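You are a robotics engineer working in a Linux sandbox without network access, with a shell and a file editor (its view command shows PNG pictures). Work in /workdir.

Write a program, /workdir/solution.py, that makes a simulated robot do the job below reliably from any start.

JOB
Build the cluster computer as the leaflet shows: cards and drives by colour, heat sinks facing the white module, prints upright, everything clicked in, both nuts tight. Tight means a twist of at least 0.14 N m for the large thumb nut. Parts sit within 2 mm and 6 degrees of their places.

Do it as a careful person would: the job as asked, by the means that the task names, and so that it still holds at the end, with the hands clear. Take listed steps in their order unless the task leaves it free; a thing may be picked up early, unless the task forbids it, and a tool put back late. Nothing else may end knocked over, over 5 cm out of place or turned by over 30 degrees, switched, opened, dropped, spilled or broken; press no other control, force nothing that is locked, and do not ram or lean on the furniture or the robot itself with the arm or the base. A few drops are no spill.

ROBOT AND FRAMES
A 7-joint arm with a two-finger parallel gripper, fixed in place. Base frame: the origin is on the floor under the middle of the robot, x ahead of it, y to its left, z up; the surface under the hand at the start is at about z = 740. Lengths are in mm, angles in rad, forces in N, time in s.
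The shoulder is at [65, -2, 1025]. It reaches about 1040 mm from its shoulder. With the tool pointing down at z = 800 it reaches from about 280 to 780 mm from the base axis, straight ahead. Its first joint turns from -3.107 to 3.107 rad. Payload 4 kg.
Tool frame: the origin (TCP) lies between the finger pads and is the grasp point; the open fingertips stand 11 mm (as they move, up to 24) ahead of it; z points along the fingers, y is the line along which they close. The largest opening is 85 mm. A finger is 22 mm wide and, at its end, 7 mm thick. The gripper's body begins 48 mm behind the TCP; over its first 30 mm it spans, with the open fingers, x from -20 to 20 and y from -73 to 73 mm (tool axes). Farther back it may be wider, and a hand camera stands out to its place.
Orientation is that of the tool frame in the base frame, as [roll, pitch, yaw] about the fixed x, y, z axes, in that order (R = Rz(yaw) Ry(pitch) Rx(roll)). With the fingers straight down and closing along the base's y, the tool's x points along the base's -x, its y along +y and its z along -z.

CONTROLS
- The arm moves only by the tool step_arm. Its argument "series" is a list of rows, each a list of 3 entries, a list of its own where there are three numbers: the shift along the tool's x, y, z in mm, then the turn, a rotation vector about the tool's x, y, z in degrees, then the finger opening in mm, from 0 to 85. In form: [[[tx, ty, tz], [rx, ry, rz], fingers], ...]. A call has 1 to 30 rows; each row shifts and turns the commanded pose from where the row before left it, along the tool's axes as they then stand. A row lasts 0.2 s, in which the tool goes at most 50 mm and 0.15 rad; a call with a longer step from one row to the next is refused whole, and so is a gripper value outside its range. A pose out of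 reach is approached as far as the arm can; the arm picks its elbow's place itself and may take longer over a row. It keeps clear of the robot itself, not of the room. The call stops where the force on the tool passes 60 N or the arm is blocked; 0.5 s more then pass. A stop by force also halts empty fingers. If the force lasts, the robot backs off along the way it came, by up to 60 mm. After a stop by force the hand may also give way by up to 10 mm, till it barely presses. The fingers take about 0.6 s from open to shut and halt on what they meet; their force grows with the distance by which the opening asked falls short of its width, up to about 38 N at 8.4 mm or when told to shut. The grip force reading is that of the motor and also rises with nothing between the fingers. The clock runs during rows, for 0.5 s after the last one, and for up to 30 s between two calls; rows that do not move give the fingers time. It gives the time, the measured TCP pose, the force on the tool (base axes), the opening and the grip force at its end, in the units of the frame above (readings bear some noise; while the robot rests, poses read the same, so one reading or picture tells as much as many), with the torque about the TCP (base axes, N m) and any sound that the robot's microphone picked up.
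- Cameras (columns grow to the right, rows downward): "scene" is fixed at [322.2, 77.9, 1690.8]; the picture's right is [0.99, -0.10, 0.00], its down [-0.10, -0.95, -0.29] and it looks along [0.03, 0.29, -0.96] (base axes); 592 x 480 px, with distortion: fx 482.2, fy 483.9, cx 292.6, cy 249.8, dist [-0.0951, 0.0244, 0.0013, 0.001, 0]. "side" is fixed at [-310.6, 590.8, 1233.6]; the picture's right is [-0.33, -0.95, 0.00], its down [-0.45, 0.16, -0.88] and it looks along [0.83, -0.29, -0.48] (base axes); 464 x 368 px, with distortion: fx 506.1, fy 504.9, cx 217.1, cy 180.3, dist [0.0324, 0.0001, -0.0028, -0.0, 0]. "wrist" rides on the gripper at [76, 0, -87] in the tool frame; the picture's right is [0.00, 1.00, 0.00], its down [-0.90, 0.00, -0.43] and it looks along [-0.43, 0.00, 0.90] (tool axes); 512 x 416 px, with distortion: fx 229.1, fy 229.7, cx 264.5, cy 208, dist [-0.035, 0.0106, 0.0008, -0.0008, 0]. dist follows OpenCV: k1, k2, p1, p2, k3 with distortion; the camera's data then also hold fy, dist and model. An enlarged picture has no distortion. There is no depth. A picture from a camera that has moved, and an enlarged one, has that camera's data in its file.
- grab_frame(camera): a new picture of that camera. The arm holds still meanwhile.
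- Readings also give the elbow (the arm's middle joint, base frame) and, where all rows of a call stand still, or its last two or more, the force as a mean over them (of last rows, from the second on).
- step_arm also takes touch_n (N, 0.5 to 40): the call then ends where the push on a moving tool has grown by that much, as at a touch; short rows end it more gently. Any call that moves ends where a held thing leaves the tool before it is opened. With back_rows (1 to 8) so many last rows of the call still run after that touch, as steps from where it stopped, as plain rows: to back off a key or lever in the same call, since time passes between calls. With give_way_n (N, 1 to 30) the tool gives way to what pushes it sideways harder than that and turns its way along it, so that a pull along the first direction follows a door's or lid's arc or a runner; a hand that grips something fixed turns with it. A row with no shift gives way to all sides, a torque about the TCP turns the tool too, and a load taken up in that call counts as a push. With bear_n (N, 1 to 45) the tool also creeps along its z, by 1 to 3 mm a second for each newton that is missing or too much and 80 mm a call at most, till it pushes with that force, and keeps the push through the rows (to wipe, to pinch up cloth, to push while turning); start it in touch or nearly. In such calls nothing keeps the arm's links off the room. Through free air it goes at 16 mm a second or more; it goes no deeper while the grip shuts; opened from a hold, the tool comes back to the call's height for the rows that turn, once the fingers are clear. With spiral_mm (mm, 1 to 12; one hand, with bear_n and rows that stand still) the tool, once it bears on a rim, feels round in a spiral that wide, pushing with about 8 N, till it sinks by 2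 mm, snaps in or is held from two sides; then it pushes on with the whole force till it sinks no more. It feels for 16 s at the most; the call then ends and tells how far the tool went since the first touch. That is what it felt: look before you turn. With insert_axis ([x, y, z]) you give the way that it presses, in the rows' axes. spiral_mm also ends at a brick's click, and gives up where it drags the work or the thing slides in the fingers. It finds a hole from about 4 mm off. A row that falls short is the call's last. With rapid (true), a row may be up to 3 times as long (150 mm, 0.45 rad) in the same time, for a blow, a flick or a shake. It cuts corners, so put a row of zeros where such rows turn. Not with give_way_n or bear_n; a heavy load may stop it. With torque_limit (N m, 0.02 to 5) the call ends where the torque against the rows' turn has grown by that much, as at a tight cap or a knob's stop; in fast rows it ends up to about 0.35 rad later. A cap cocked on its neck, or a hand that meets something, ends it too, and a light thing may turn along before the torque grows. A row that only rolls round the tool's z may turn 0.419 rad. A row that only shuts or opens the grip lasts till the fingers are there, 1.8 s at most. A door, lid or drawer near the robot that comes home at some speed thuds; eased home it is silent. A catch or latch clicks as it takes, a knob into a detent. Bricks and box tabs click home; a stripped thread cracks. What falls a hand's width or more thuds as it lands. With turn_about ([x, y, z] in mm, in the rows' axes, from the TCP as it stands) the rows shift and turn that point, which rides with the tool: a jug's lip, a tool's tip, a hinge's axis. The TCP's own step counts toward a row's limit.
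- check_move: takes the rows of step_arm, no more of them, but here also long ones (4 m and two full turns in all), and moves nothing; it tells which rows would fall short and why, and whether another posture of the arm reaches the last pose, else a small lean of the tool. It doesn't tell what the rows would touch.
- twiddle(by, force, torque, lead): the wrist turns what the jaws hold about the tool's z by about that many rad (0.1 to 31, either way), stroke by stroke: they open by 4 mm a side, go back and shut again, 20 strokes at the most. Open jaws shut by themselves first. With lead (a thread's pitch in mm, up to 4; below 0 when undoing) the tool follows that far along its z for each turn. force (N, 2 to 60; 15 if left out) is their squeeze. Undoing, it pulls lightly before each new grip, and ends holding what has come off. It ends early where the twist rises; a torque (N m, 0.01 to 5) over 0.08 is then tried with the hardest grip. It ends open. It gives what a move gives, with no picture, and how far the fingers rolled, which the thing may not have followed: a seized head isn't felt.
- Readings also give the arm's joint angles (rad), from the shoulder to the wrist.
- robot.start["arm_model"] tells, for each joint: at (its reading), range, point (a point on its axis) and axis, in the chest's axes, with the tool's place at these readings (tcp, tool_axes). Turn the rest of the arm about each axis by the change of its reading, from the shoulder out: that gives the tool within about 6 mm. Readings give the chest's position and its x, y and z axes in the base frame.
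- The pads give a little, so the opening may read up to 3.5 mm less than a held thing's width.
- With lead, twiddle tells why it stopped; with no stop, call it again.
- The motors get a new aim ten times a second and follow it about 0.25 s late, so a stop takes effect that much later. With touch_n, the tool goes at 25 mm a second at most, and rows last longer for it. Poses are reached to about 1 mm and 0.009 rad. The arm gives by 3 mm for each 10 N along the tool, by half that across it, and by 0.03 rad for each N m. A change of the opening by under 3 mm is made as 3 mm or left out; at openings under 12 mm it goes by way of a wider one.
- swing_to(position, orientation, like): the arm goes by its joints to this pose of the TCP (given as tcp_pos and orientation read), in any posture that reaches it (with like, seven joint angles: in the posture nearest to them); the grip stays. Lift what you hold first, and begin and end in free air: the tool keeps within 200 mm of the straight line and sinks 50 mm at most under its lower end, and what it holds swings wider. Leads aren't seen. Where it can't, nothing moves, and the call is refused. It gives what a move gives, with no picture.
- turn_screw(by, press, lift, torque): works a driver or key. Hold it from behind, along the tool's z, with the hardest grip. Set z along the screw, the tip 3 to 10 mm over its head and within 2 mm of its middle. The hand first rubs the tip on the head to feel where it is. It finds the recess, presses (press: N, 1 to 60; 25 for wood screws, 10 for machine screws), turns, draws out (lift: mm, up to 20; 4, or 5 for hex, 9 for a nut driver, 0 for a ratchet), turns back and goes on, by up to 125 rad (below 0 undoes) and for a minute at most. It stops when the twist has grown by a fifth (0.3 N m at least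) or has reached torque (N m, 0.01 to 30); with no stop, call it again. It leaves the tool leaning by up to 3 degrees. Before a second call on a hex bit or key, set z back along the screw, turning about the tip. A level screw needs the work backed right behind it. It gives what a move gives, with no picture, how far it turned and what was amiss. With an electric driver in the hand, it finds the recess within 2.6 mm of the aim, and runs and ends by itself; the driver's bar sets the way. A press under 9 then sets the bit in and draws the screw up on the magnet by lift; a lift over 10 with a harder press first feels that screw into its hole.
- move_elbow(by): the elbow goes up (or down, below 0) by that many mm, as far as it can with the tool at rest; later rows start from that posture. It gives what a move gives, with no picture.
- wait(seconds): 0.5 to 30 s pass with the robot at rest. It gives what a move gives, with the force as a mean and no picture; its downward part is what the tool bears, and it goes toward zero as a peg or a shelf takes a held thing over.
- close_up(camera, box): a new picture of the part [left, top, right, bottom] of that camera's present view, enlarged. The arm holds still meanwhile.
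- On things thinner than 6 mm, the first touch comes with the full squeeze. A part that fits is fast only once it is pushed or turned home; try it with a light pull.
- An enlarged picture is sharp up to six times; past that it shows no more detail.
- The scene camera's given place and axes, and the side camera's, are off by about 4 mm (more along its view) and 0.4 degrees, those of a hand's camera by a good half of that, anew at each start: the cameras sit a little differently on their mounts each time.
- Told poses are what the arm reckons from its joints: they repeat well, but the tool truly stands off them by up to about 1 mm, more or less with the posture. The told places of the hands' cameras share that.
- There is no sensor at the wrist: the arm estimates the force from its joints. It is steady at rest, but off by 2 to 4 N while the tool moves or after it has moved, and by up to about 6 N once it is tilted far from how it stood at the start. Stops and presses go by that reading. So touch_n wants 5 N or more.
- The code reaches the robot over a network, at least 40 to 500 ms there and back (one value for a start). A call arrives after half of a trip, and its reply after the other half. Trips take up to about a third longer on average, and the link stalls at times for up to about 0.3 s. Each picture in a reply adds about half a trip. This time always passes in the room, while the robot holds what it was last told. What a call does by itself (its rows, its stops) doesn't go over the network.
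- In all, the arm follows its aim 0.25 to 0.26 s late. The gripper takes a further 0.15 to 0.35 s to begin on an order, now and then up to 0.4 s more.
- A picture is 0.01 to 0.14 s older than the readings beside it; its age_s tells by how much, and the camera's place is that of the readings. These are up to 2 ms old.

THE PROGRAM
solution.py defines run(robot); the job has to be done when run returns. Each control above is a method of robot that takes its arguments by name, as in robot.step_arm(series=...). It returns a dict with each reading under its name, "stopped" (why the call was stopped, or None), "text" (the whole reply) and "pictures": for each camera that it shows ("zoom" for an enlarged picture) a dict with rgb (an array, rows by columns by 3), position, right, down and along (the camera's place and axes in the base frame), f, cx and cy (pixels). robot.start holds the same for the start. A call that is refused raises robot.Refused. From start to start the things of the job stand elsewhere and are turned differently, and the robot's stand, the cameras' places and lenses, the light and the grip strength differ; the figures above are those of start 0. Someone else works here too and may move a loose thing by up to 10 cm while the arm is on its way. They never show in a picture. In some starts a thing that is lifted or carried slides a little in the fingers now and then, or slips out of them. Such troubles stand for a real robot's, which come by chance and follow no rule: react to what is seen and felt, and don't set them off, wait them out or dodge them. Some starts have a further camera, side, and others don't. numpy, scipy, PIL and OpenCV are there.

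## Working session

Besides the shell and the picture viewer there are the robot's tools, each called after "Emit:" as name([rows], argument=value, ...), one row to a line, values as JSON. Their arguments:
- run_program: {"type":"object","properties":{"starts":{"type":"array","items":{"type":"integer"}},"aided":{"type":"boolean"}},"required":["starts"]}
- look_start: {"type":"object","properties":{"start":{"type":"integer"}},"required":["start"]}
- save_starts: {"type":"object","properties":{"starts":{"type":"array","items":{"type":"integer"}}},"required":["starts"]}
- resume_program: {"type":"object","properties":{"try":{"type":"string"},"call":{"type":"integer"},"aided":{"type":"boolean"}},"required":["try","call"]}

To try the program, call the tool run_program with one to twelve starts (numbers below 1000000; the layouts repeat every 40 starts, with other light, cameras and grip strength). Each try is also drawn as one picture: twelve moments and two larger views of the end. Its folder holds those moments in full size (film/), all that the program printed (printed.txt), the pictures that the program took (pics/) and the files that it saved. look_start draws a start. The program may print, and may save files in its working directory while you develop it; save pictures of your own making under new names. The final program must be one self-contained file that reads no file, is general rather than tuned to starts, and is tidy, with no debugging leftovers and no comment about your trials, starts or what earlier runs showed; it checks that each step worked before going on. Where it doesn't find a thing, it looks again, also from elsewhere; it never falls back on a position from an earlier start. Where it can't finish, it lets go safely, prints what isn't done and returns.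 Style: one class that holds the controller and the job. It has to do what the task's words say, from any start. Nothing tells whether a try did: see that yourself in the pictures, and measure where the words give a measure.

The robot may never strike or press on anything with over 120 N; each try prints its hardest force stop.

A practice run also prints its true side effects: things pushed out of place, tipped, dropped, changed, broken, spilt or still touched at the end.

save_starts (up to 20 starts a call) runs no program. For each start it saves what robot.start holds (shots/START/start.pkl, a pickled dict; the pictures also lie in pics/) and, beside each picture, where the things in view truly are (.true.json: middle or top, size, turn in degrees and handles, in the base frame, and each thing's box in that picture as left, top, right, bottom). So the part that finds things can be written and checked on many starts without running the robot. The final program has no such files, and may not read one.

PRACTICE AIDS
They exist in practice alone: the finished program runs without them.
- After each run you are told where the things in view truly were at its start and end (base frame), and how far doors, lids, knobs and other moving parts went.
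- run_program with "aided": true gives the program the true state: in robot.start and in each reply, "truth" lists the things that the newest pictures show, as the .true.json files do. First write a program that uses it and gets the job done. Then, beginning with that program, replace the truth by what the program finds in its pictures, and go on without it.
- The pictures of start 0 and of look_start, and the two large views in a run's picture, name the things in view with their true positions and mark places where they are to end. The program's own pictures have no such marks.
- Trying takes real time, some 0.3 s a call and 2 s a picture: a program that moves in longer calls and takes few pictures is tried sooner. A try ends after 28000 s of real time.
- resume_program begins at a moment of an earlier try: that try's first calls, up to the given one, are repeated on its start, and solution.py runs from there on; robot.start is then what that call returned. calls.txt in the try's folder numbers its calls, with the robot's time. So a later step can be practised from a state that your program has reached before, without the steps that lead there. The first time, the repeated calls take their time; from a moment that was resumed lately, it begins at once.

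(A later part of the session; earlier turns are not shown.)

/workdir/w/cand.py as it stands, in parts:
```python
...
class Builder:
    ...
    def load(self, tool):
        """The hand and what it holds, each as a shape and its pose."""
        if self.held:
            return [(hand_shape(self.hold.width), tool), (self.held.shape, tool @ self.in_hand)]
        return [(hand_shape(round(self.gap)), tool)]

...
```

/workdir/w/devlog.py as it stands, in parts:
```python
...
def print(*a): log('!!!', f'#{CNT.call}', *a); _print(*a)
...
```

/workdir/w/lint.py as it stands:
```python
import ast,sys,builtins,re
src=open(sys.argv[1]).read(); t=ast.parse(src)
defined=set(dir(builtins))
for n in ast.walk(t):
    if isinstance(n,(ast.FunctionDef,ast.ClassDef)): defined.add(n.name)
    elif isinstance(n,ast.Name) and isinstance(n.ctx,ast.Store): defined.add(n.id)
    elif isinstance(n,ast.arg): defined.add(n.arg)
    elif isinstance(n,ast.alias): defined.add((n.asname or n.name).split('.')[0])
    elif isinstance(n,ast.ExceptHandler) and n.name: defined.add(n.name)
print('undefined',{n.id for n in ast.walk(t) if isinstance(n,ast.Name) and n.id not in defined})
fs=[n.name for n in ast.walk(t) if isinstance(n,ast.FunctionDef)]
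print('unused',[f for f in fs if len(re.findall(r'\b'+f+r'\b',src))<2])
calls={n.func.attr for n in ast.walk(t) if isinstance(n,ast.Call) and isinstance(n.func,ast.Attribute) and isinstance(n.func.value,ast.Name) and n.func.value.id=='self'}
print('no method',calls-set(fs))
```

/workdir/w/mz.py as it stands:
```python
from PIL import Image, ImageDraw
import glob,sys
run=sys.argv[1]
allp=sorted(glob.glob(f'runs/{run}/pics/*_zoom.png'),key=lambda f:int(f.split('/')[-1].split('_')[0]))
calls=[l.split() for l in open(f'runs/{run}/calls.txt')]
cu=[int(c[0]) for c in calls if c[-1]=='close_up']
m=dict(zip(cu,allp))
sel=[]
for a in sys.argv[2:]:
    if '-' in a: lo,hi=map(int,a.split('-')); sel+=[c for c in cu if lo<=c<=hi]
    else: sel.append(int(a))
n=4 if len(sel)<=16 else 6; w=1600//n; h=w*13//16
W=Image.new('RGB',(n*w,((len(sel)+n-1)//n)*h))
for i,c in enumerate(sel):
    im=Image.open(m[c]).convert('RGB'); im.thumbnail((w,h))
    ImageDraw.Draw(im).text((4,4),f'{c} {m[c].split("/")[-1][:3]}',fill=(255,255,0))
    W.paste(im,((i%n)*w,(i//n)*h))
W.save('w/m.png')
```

View /workdir/runs/038_start7001/film.png

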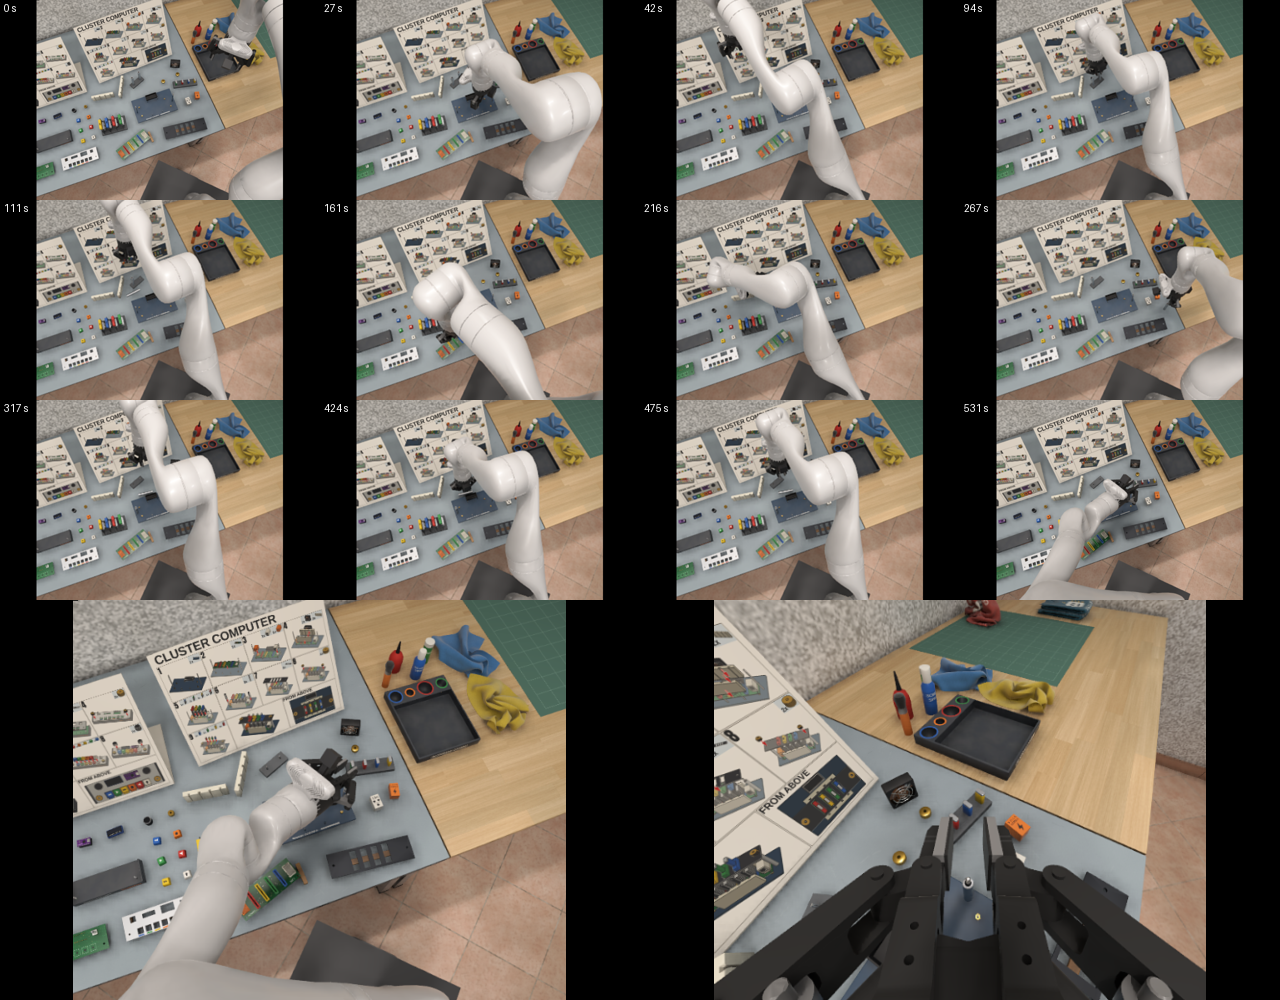

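```bash
cd /workdir && cat > w/seq.py <<'E'
import json,glob,sys
run=sys.argv[1]
allp=sorted(glob.glob(f'runs/{run}/pics/*_zoom.png'),key=lambda f:int(f.split('/')[-1].split('_')[0]))
calls=[l.split() for l in open(f'runs/{run}/calls.txt')]
cu=[int(c[0]) for c in calls if c[-1]=='close_up']
m=dict(zip(cu,allp))
tw=[int(c[0]) for c in calls if c[-1]=='twiddle'][0]
last=0
for c in calls:
    n=int(c[0])
    if tw-int(sys.argv[2])<=n<=tw-18:
        if n in m: j=json.load(open(m[n][:-4]+'.json')); print(f'  {n} pic',j['position'],j['along'])
        else: print(n,c[-1],'%.1fs'%(float(c[1])-last),end='; ')
    last=float(c[1])
print()
E
for r in 036_start5004 037_start6007 036_start5019; do echo == $r; python3 w/seq.py $r 75; done
```

```text
== 036_start5004
297 step_arm 1.4s; 298 step_arm 1.3s; 299 step_arm 2.4s;   300 pic [457.3, 267.6, 1025.0] [-0.0941, 0.4137, -0.9055]
301 step_arm 1.3s; 302 step_arm 0.9s;   303 pic [457.0, 267.6, 1006.4] [-0.0949, 0.4139, -0.9054]
304 step_arm 1.2s;   305 pic [456.7, 268.6, 1006.5] [-0.0946, 0.414, -0.9053]
306 step_arm 5.4s;   307 pic [457.2, 268.6, 915.5] [-0.0948, 0.414, -0.9054]
308 step_arm 1.7s; 309 step_arm 1.2s;   310 pic [456.8, 268.2, 960.9] [-0.0945, 0.414, -0.9054]
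311 step_arm 2.6s;   312 pic [473.5, 172.5, 908.6] [-0.3094, 0.3019, -0.9017]
313 step_arm 1.1s; 314 step_arm 1.9s;   315 pic [474.6, 172.6, 853.5] [-0.3091, 0.3023, -0.9017]
316 step_arm 1.9s; 317 step_arm 1.3s; 318 step_arm 2.4s;   319 pic [431.2, 350.0, 965.4] [-0.2947, 0.3223, -0.8996]
320 step_arm 1.4s; 321 step_arm 1.0s;   322 pic [430.0, 351.4, 942.7] [-0.2913, 0.3149, -0.9033]
323 step_arm 1.8s;   324 pic [430.4, 351.7, 937.2] [-0.2916, 0.3151, -0.9032]
325 step_arm 17.6s;   326 pic [433.6, 349.3, 930.7] [-0.3225, 0.3315, -0.8867]
327 step_arm 1.4s; 328 step_arm 1.0s;   329 pic [427.3, 354.8, 970.0] [-0.2663, 0.2787, -0.9228]
330 step_arm 1.3s; 331 step_arm 0.9s;   332 pic [427.3, 354.8, 946.1] [-0.2668, 0.2796, -0.9224]
333 step_arm 1.3s;   334 pic [428.5, 355.1, 945.7] [-0.2668, 0.2798, -0.9222]
335 step_arm 1.3s;   336 pic [428.5, 355.2, 945.6] [-0.2668, 0.2797, -0.9223]
337 step_arm 2.0s;   338 pic [428.9, 355.1, 938.2] [-0.2711, 0.2843, -0.9196]
339 step_arm 17.6s;   340 pic [427.5, 354.0, 935.7] [-0.2648, 0.2941, -0.9184]
341 step_arm 1.4s; 342 step_arm 1.0s;   343 pic [421.8, 360.5, 976.5] [-0.2068, 0.2302, -0.9509]
344 step_arm 1.3s; 345 step_arm 0.9s;   346 pic [421.3, 360.4, 950.4] [-0.2076, 0.2303, -0.9507]
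347 step_arm 2.4s;   348 pic [421.4, 361.1, 932.7] [-0.2071, 0.2302, -0.9509]
349 step_arm 1.8s; 350 step_arm 1.2s;   351 pic [420.9, 360.1, 977.7] [-0.2069, 0.2305, -0.9508]
352 step_arm 3.1s;   353 pic [559.8, 485.2, 908.0] [-0.4341, -0.0023, -0.9009]
354 step_arm 1.3s; 
== 037_start6007
  300 pic [520.4, 421.9, 914.1] [-0.2146, 0.3718, -0.9032]
301 step_arm 1.8s; 302 step_arm 1.2s; 303 step_arm 2.2s;   304 pic [481.8, 242.5, 1025.2] [-0.1174, 0.4144, -0.9025]
305 step_arm 1.3s; 306 step_arm 0.9s;   307 pic [480.8, 241.8, 1005.6] [-0.111, 0.419, -0.9012]
308 step_arm 5.4s;   309 pic [480.8, 242.4, 914.6] [-0.1108, 0.4188, -0.9012]
310 step_arm 1.8s; 311 step_arm 1.3s;   312 pic [480.6, 241.5, 959.5] [-0.1103, 0.4194, -0.9011]
313 step_arm 2.6s;   314 pic [408.1, 160.8, 909.1] [-0.3114, 0.2983, -0.9022]
315 step_arm 1.0s; 316 step_arm 1.9s;   317 pic [405.9, 160.1, 853.7] [-0.3023, 0.3061, -0.9027]
318 step_arm 1.9s; 319 step_arm 1.2s; 320 step_arm 2.3s;   321 pic [449.2, 326.1, 965.6] [-0.3038, 0.3022, -0.9036]
322 step_arm 1.3s; 323 step_arm 0.9s;   324 pic [448.8, 324.9, 943.5] [-0.3, 0.3052, -0.9038]
325 step_arm 1.2s;   326 pic [450.0, 325.3, 943.1] [-0.3004, 0.3055, -0.9036]
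327 step_arm 1.3s;   328 pic [449.2, 324.8, 942.8] [-0.3002, 0.3051, -0.9038]
329 step_arm 2.0s;   330 pic [449.4, 325.2, 936.5] [-0.2999, 0.3045, -0.904]
331 step_arm 17.7s;   332 pic [444.7, 321.6, 934.0] [-0.2748, 0.3167, -0.9079]
333 step_arm 1.5s; 334 step_arm 0.8s; 335 step_arm 1.0s;   336 pic [444.2, 327.9, 971.2] [-0.2605, 0.266, -0.9281]
337 step_arm 1.5s; 338 step_arm 0.9s;   339 pic [440.3, 326.9, 949.2] [-0.2504, 0.2577, -0.9333]
340 step_arm 1.3s;   341 pic [439.0, 328.2, 949.4] [-0.2308, 0.2419, -0.9425]
342 step_arm 1.8s;   343 pic [438.9, 327.7, 945.0] [-0.2311, 0.2431, -0.9421]
344 step_arm 10.7s;   345 pic [436.8, 328.6, 932.3] [-0.2096, 0.2411, -0.9476]
346 step_arm 1.7s; 347 step_arm 1.2s;   348 pic [436.3, 328.4, 977.2] [-0.2093, 0.2418, -0.9475]
349 step_arm 3.2s;   350 pic [618.6, 509.3, 909.0] [-0.428, -0.0015, -0.9037]
351 step_arm 1.1s; 352 step_arm 1.9s;   353 pic [619.4, 509.3, 853.2] [-0.4329, 0.0012, -0.9014]
354 step_arm 1.4s; 355 step_arm 1.1s; 356 step_arm 2.8s;   357 pic [407.6, 456.5, 972.7] [-0.4214, -0.0999, -0.9013]

== 036_start5019
287 step_arm 1.7s; 288 step_arm 1.4s;   289 pic [185.5, 525.8, 961.2] [0.4098, -0.1224, -0.904]
290 step_arm 2.3s;   291 pic [295.6, 591.5, 969.0] [0.371, -0.2085, -0.9049]
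292 step_arm 1.3s; 293 step_arm 2.0s;   294 pic [295.9, 592.5, 914.0] [0.374, -0.2177, -0.9016]
295 step_arm 1.6s; 296 step_arm 1.5s; 297 step_arm 2.4s;   298 pic [331.2, 428.3, 1024.7] [0.2949, -0.317, -0.9014]
299 step_arm 1.3s; 300 step_arm 1.1s;   301 pic [330.5, 427.8, 1006.4] [0.2997, -0.3124, -0.9014]
302 step_arm 5.3s;   303 pic [331.0, 428.2, 915.6] [0.2992, -0.3136, -0.9012]
304 step_arm 2.0s; 305 step_arm 1.4s;   306 pic [331.1, 427.4, 960.1] [0.2993, -0.3131, -0.9013]
307 step_arm 2.4s;   308 pic [274.6, 308.8, 910.5] [0.3156, -0.2981, -0.9009]
309 step_arm 1.2s; 310 step_arm 1.9s;   311 pic [276.6, 307.1, 854.6] [0.3088, -0.2942, -0.9046]
312 step_arm 2.2s; 313 step_arm 1.5s; 314 step_arm 2.6s;   315 pic [269.6, 494.1, 966.2] [0.2912, -0.3139, -0.9037]
316 step_arm 1.4s; 317 step_arm 1.1s;   318 pic [269.6, 490.8, 944.8] [0.2925, -0.3048, -0.9063]
319 step_arm 1.4s;   320 pic [269.7, 492.6, 944.2] [0.2927, -0.3043, -0.9066]
321 step_arm 1.5s;   322 pic [269.1, 491.9, 943.9] [0.2928, -0.3042, -0.9064]
323 step_arm 1.9s;   324 pic [269.2, 492.2, 939.1] [0.297, -0.2985, -0.907]
325 step_arm 17.8s;   326 pic [266.3, 491.3, 935.2] [0.3163, -0.302, -0.8993]
327 step_arm 1.6s; 328 step_arm 1.0s;   329 pic [266.0, 495.3, 964.1] [0.3159, -0.3443, -0.8841]
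330 step_arm 1.5s; 331 step_arm 1.0s;   332 pic [266.6, 494.3, 939.4] [0.3135, -0.3459, -0.8844]
333 step_arm 2.0s;   334 pic [267.2, 494.8, 934.2] [0.3138, -0.3448, -0.8846]
335 step_arm 16.4s;   336 pic [264.6, 493.8, 920.2] [0.3249, -0.3545, -0.8768]
337 step_arm 1.7s; 338 step_arm 2.1s;   339 pic [265.1, 494.4, 964.6] [0.3249, -0.3546, -0.8768]
340 step_arm 2.9s;   341 pic [415.4, 602.6, 909.5] [-0.0, -0.4308, -0.9024]
342 step_arm 1.1s; 343 step_arm 2.2s;   344 pic [416.6, 601.5, 854.4] [-0.0001, -0.4307, -0.9025]
```

```bash
cd /workdir && python3 w/mz.py 036_start5004 315-348 && cp w/m.png w/m0.png && python3 w/mz.py 037_start6007 317-345
```

```text
(no output)
```

View /workdir/w/m0.png

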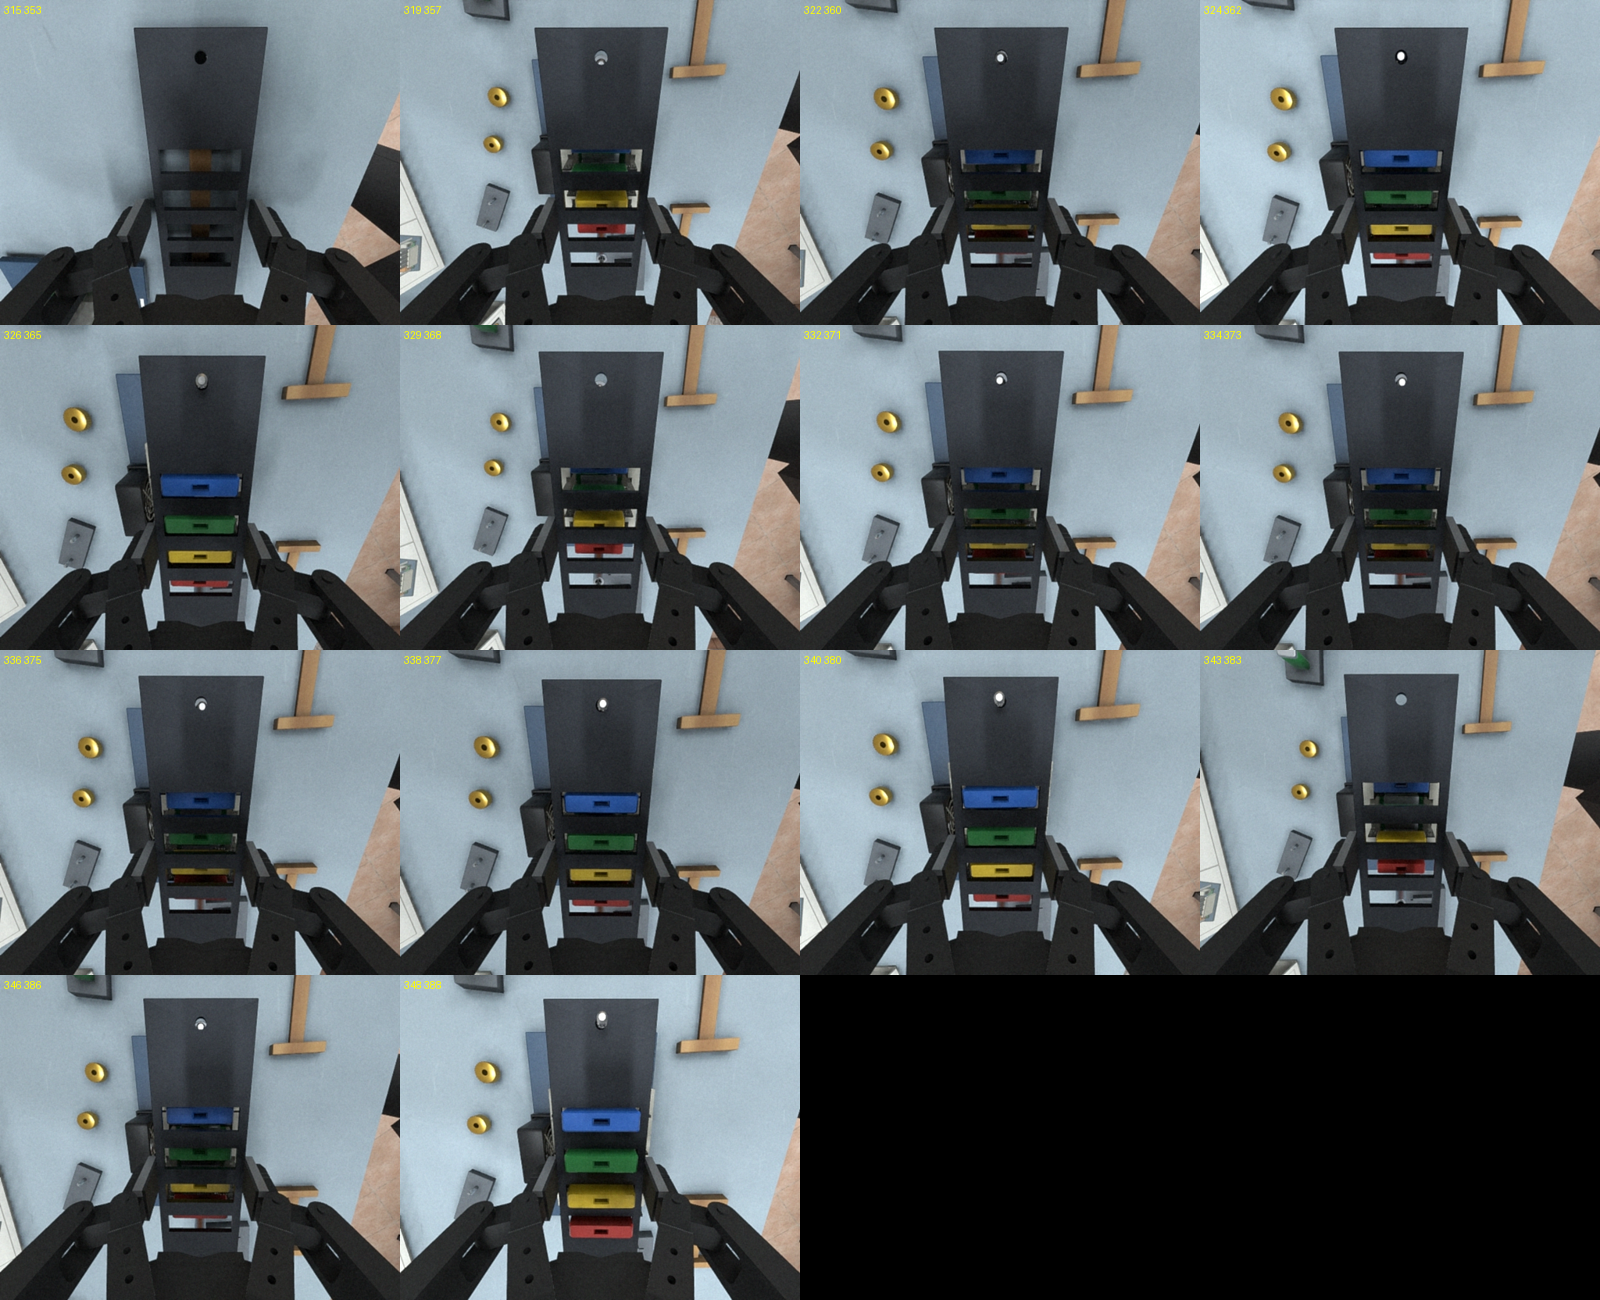

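View /workdir/w/m.png

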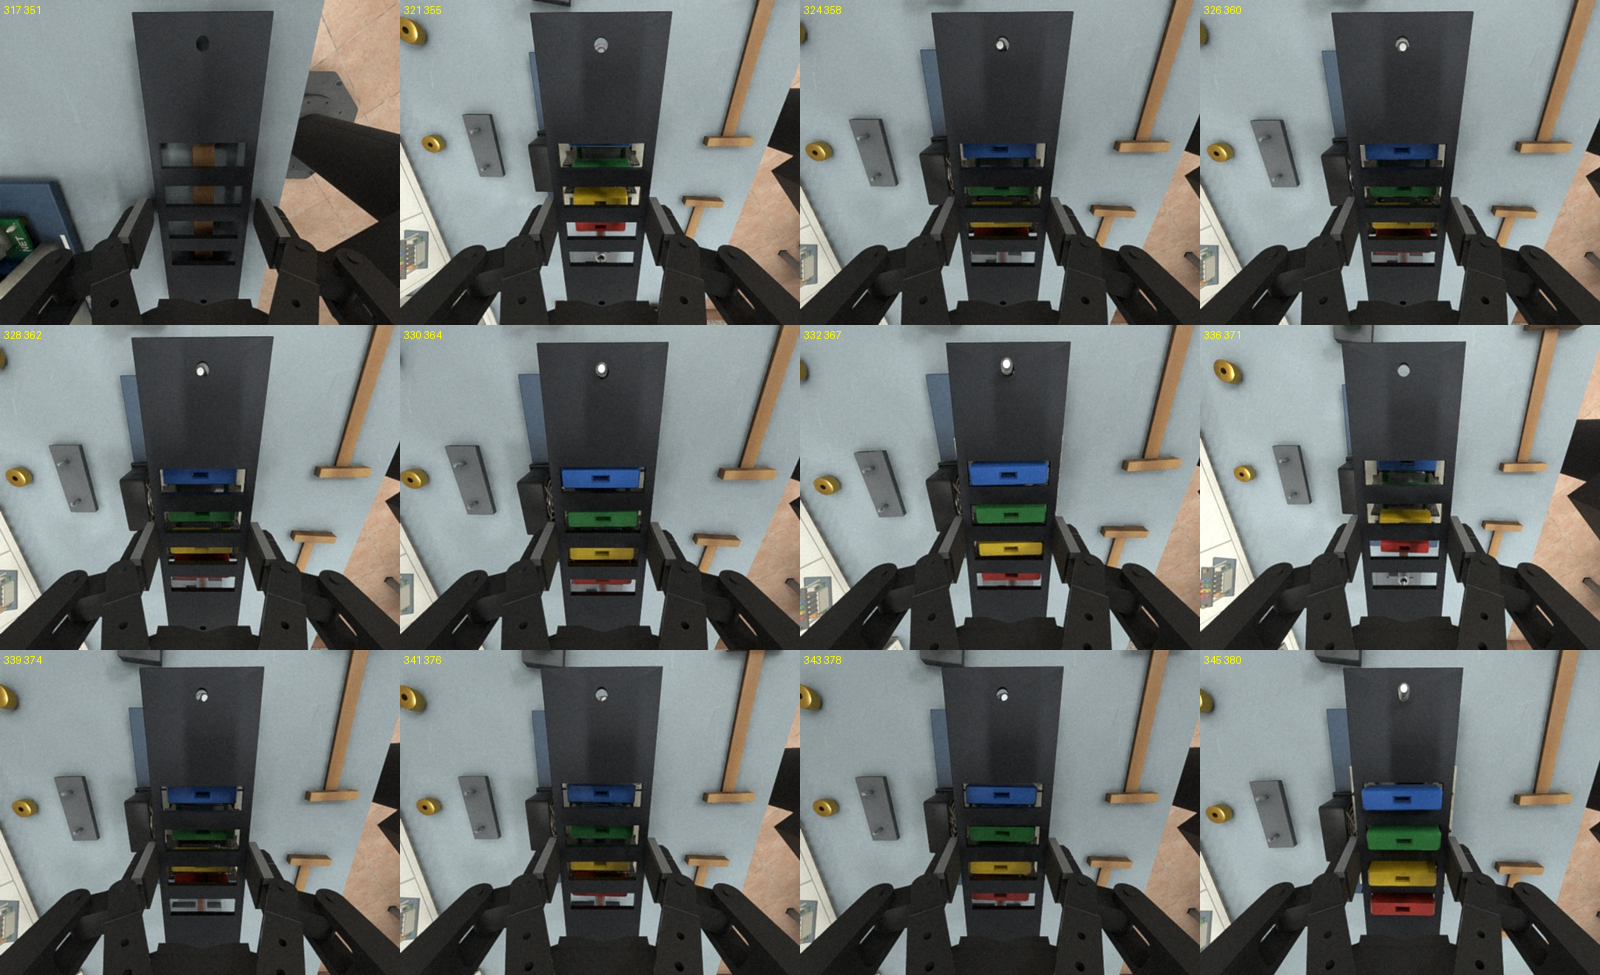

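```bash
cd /workdir && cat src/[a-d]_*.py > solution.py && cp solution.py w/final_v13.py && cp -r src w/src_v13 && python3 w/lint.py solution.py && awk 'length>120' solution.py | wc -l && diff w/final_v12.py solution.py; grep -n -i -E "truth|open\(|pickle|debug|start [0-9]" solution.py
```

```text
undefined set()
unused ['__init__']
no method set()
0
869a870,882
> def sheen(at, view, others):
>     """How plainly a picture shows the even streak of light along a lying pillar, from 0 to 1."""
>     eye, axis = apply(inv(at), view.camera[:3, 3]), np.outer(np.arange(5, 70, 4), Z)
>     axis = axis[in_sight(axis + 6 * unit(eye * (1, 1, 0)), at, view, others)]
>     if len(axis) < 6:
>         return 0.0
>     points = axis[:, None] + np.outer(np.linspace(-5.5, 5.5, 12), unit(np.cross(Z, eye)))
>     levels = tones(sample(view.image, project(view, apply(at, points))))[..., 0]
>     profile = np.median(levels, 0)
>     unevenness = np.sqrt((levels - profile).var(1).mean())
>     return ramp(profile[2:-2].max() - profile[[0, -1]].max() - 2.5 * unevenness, 0.1, 0.45)
> 
> 
914a928,930
>     if part.kind == 'pillar' and abs(at[2, 2]) < 0.8:
>         streak = max([0.0] + [sheen(found.at, view, others) for view in best])
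>         found.support, found.score = found.support * (1 + 0.3 * streak), found.score * (0.85 + 0.45 * streak)
1760a1777,1778
>         if part.stand and at[2, 2] > 0.9 and (self.tool @ self.in_hand - at)[2, 3] > 4:
>             self.feel_in(10)
1838c1856,1857
<         """Feels round for the opening under the held part, then pushes."""
---
>         """Feels round for the opening under the held part, then pushes, and goes on past the 80 mm of such a call."""
>         height = self.tool[2, 3]
1839a1859,1860
>         if height - self.tool[2, 3] > 70:
>             self.move(raised(self.tool, -25), touch_n=LIGHT_TOUCH, stride=5)
```

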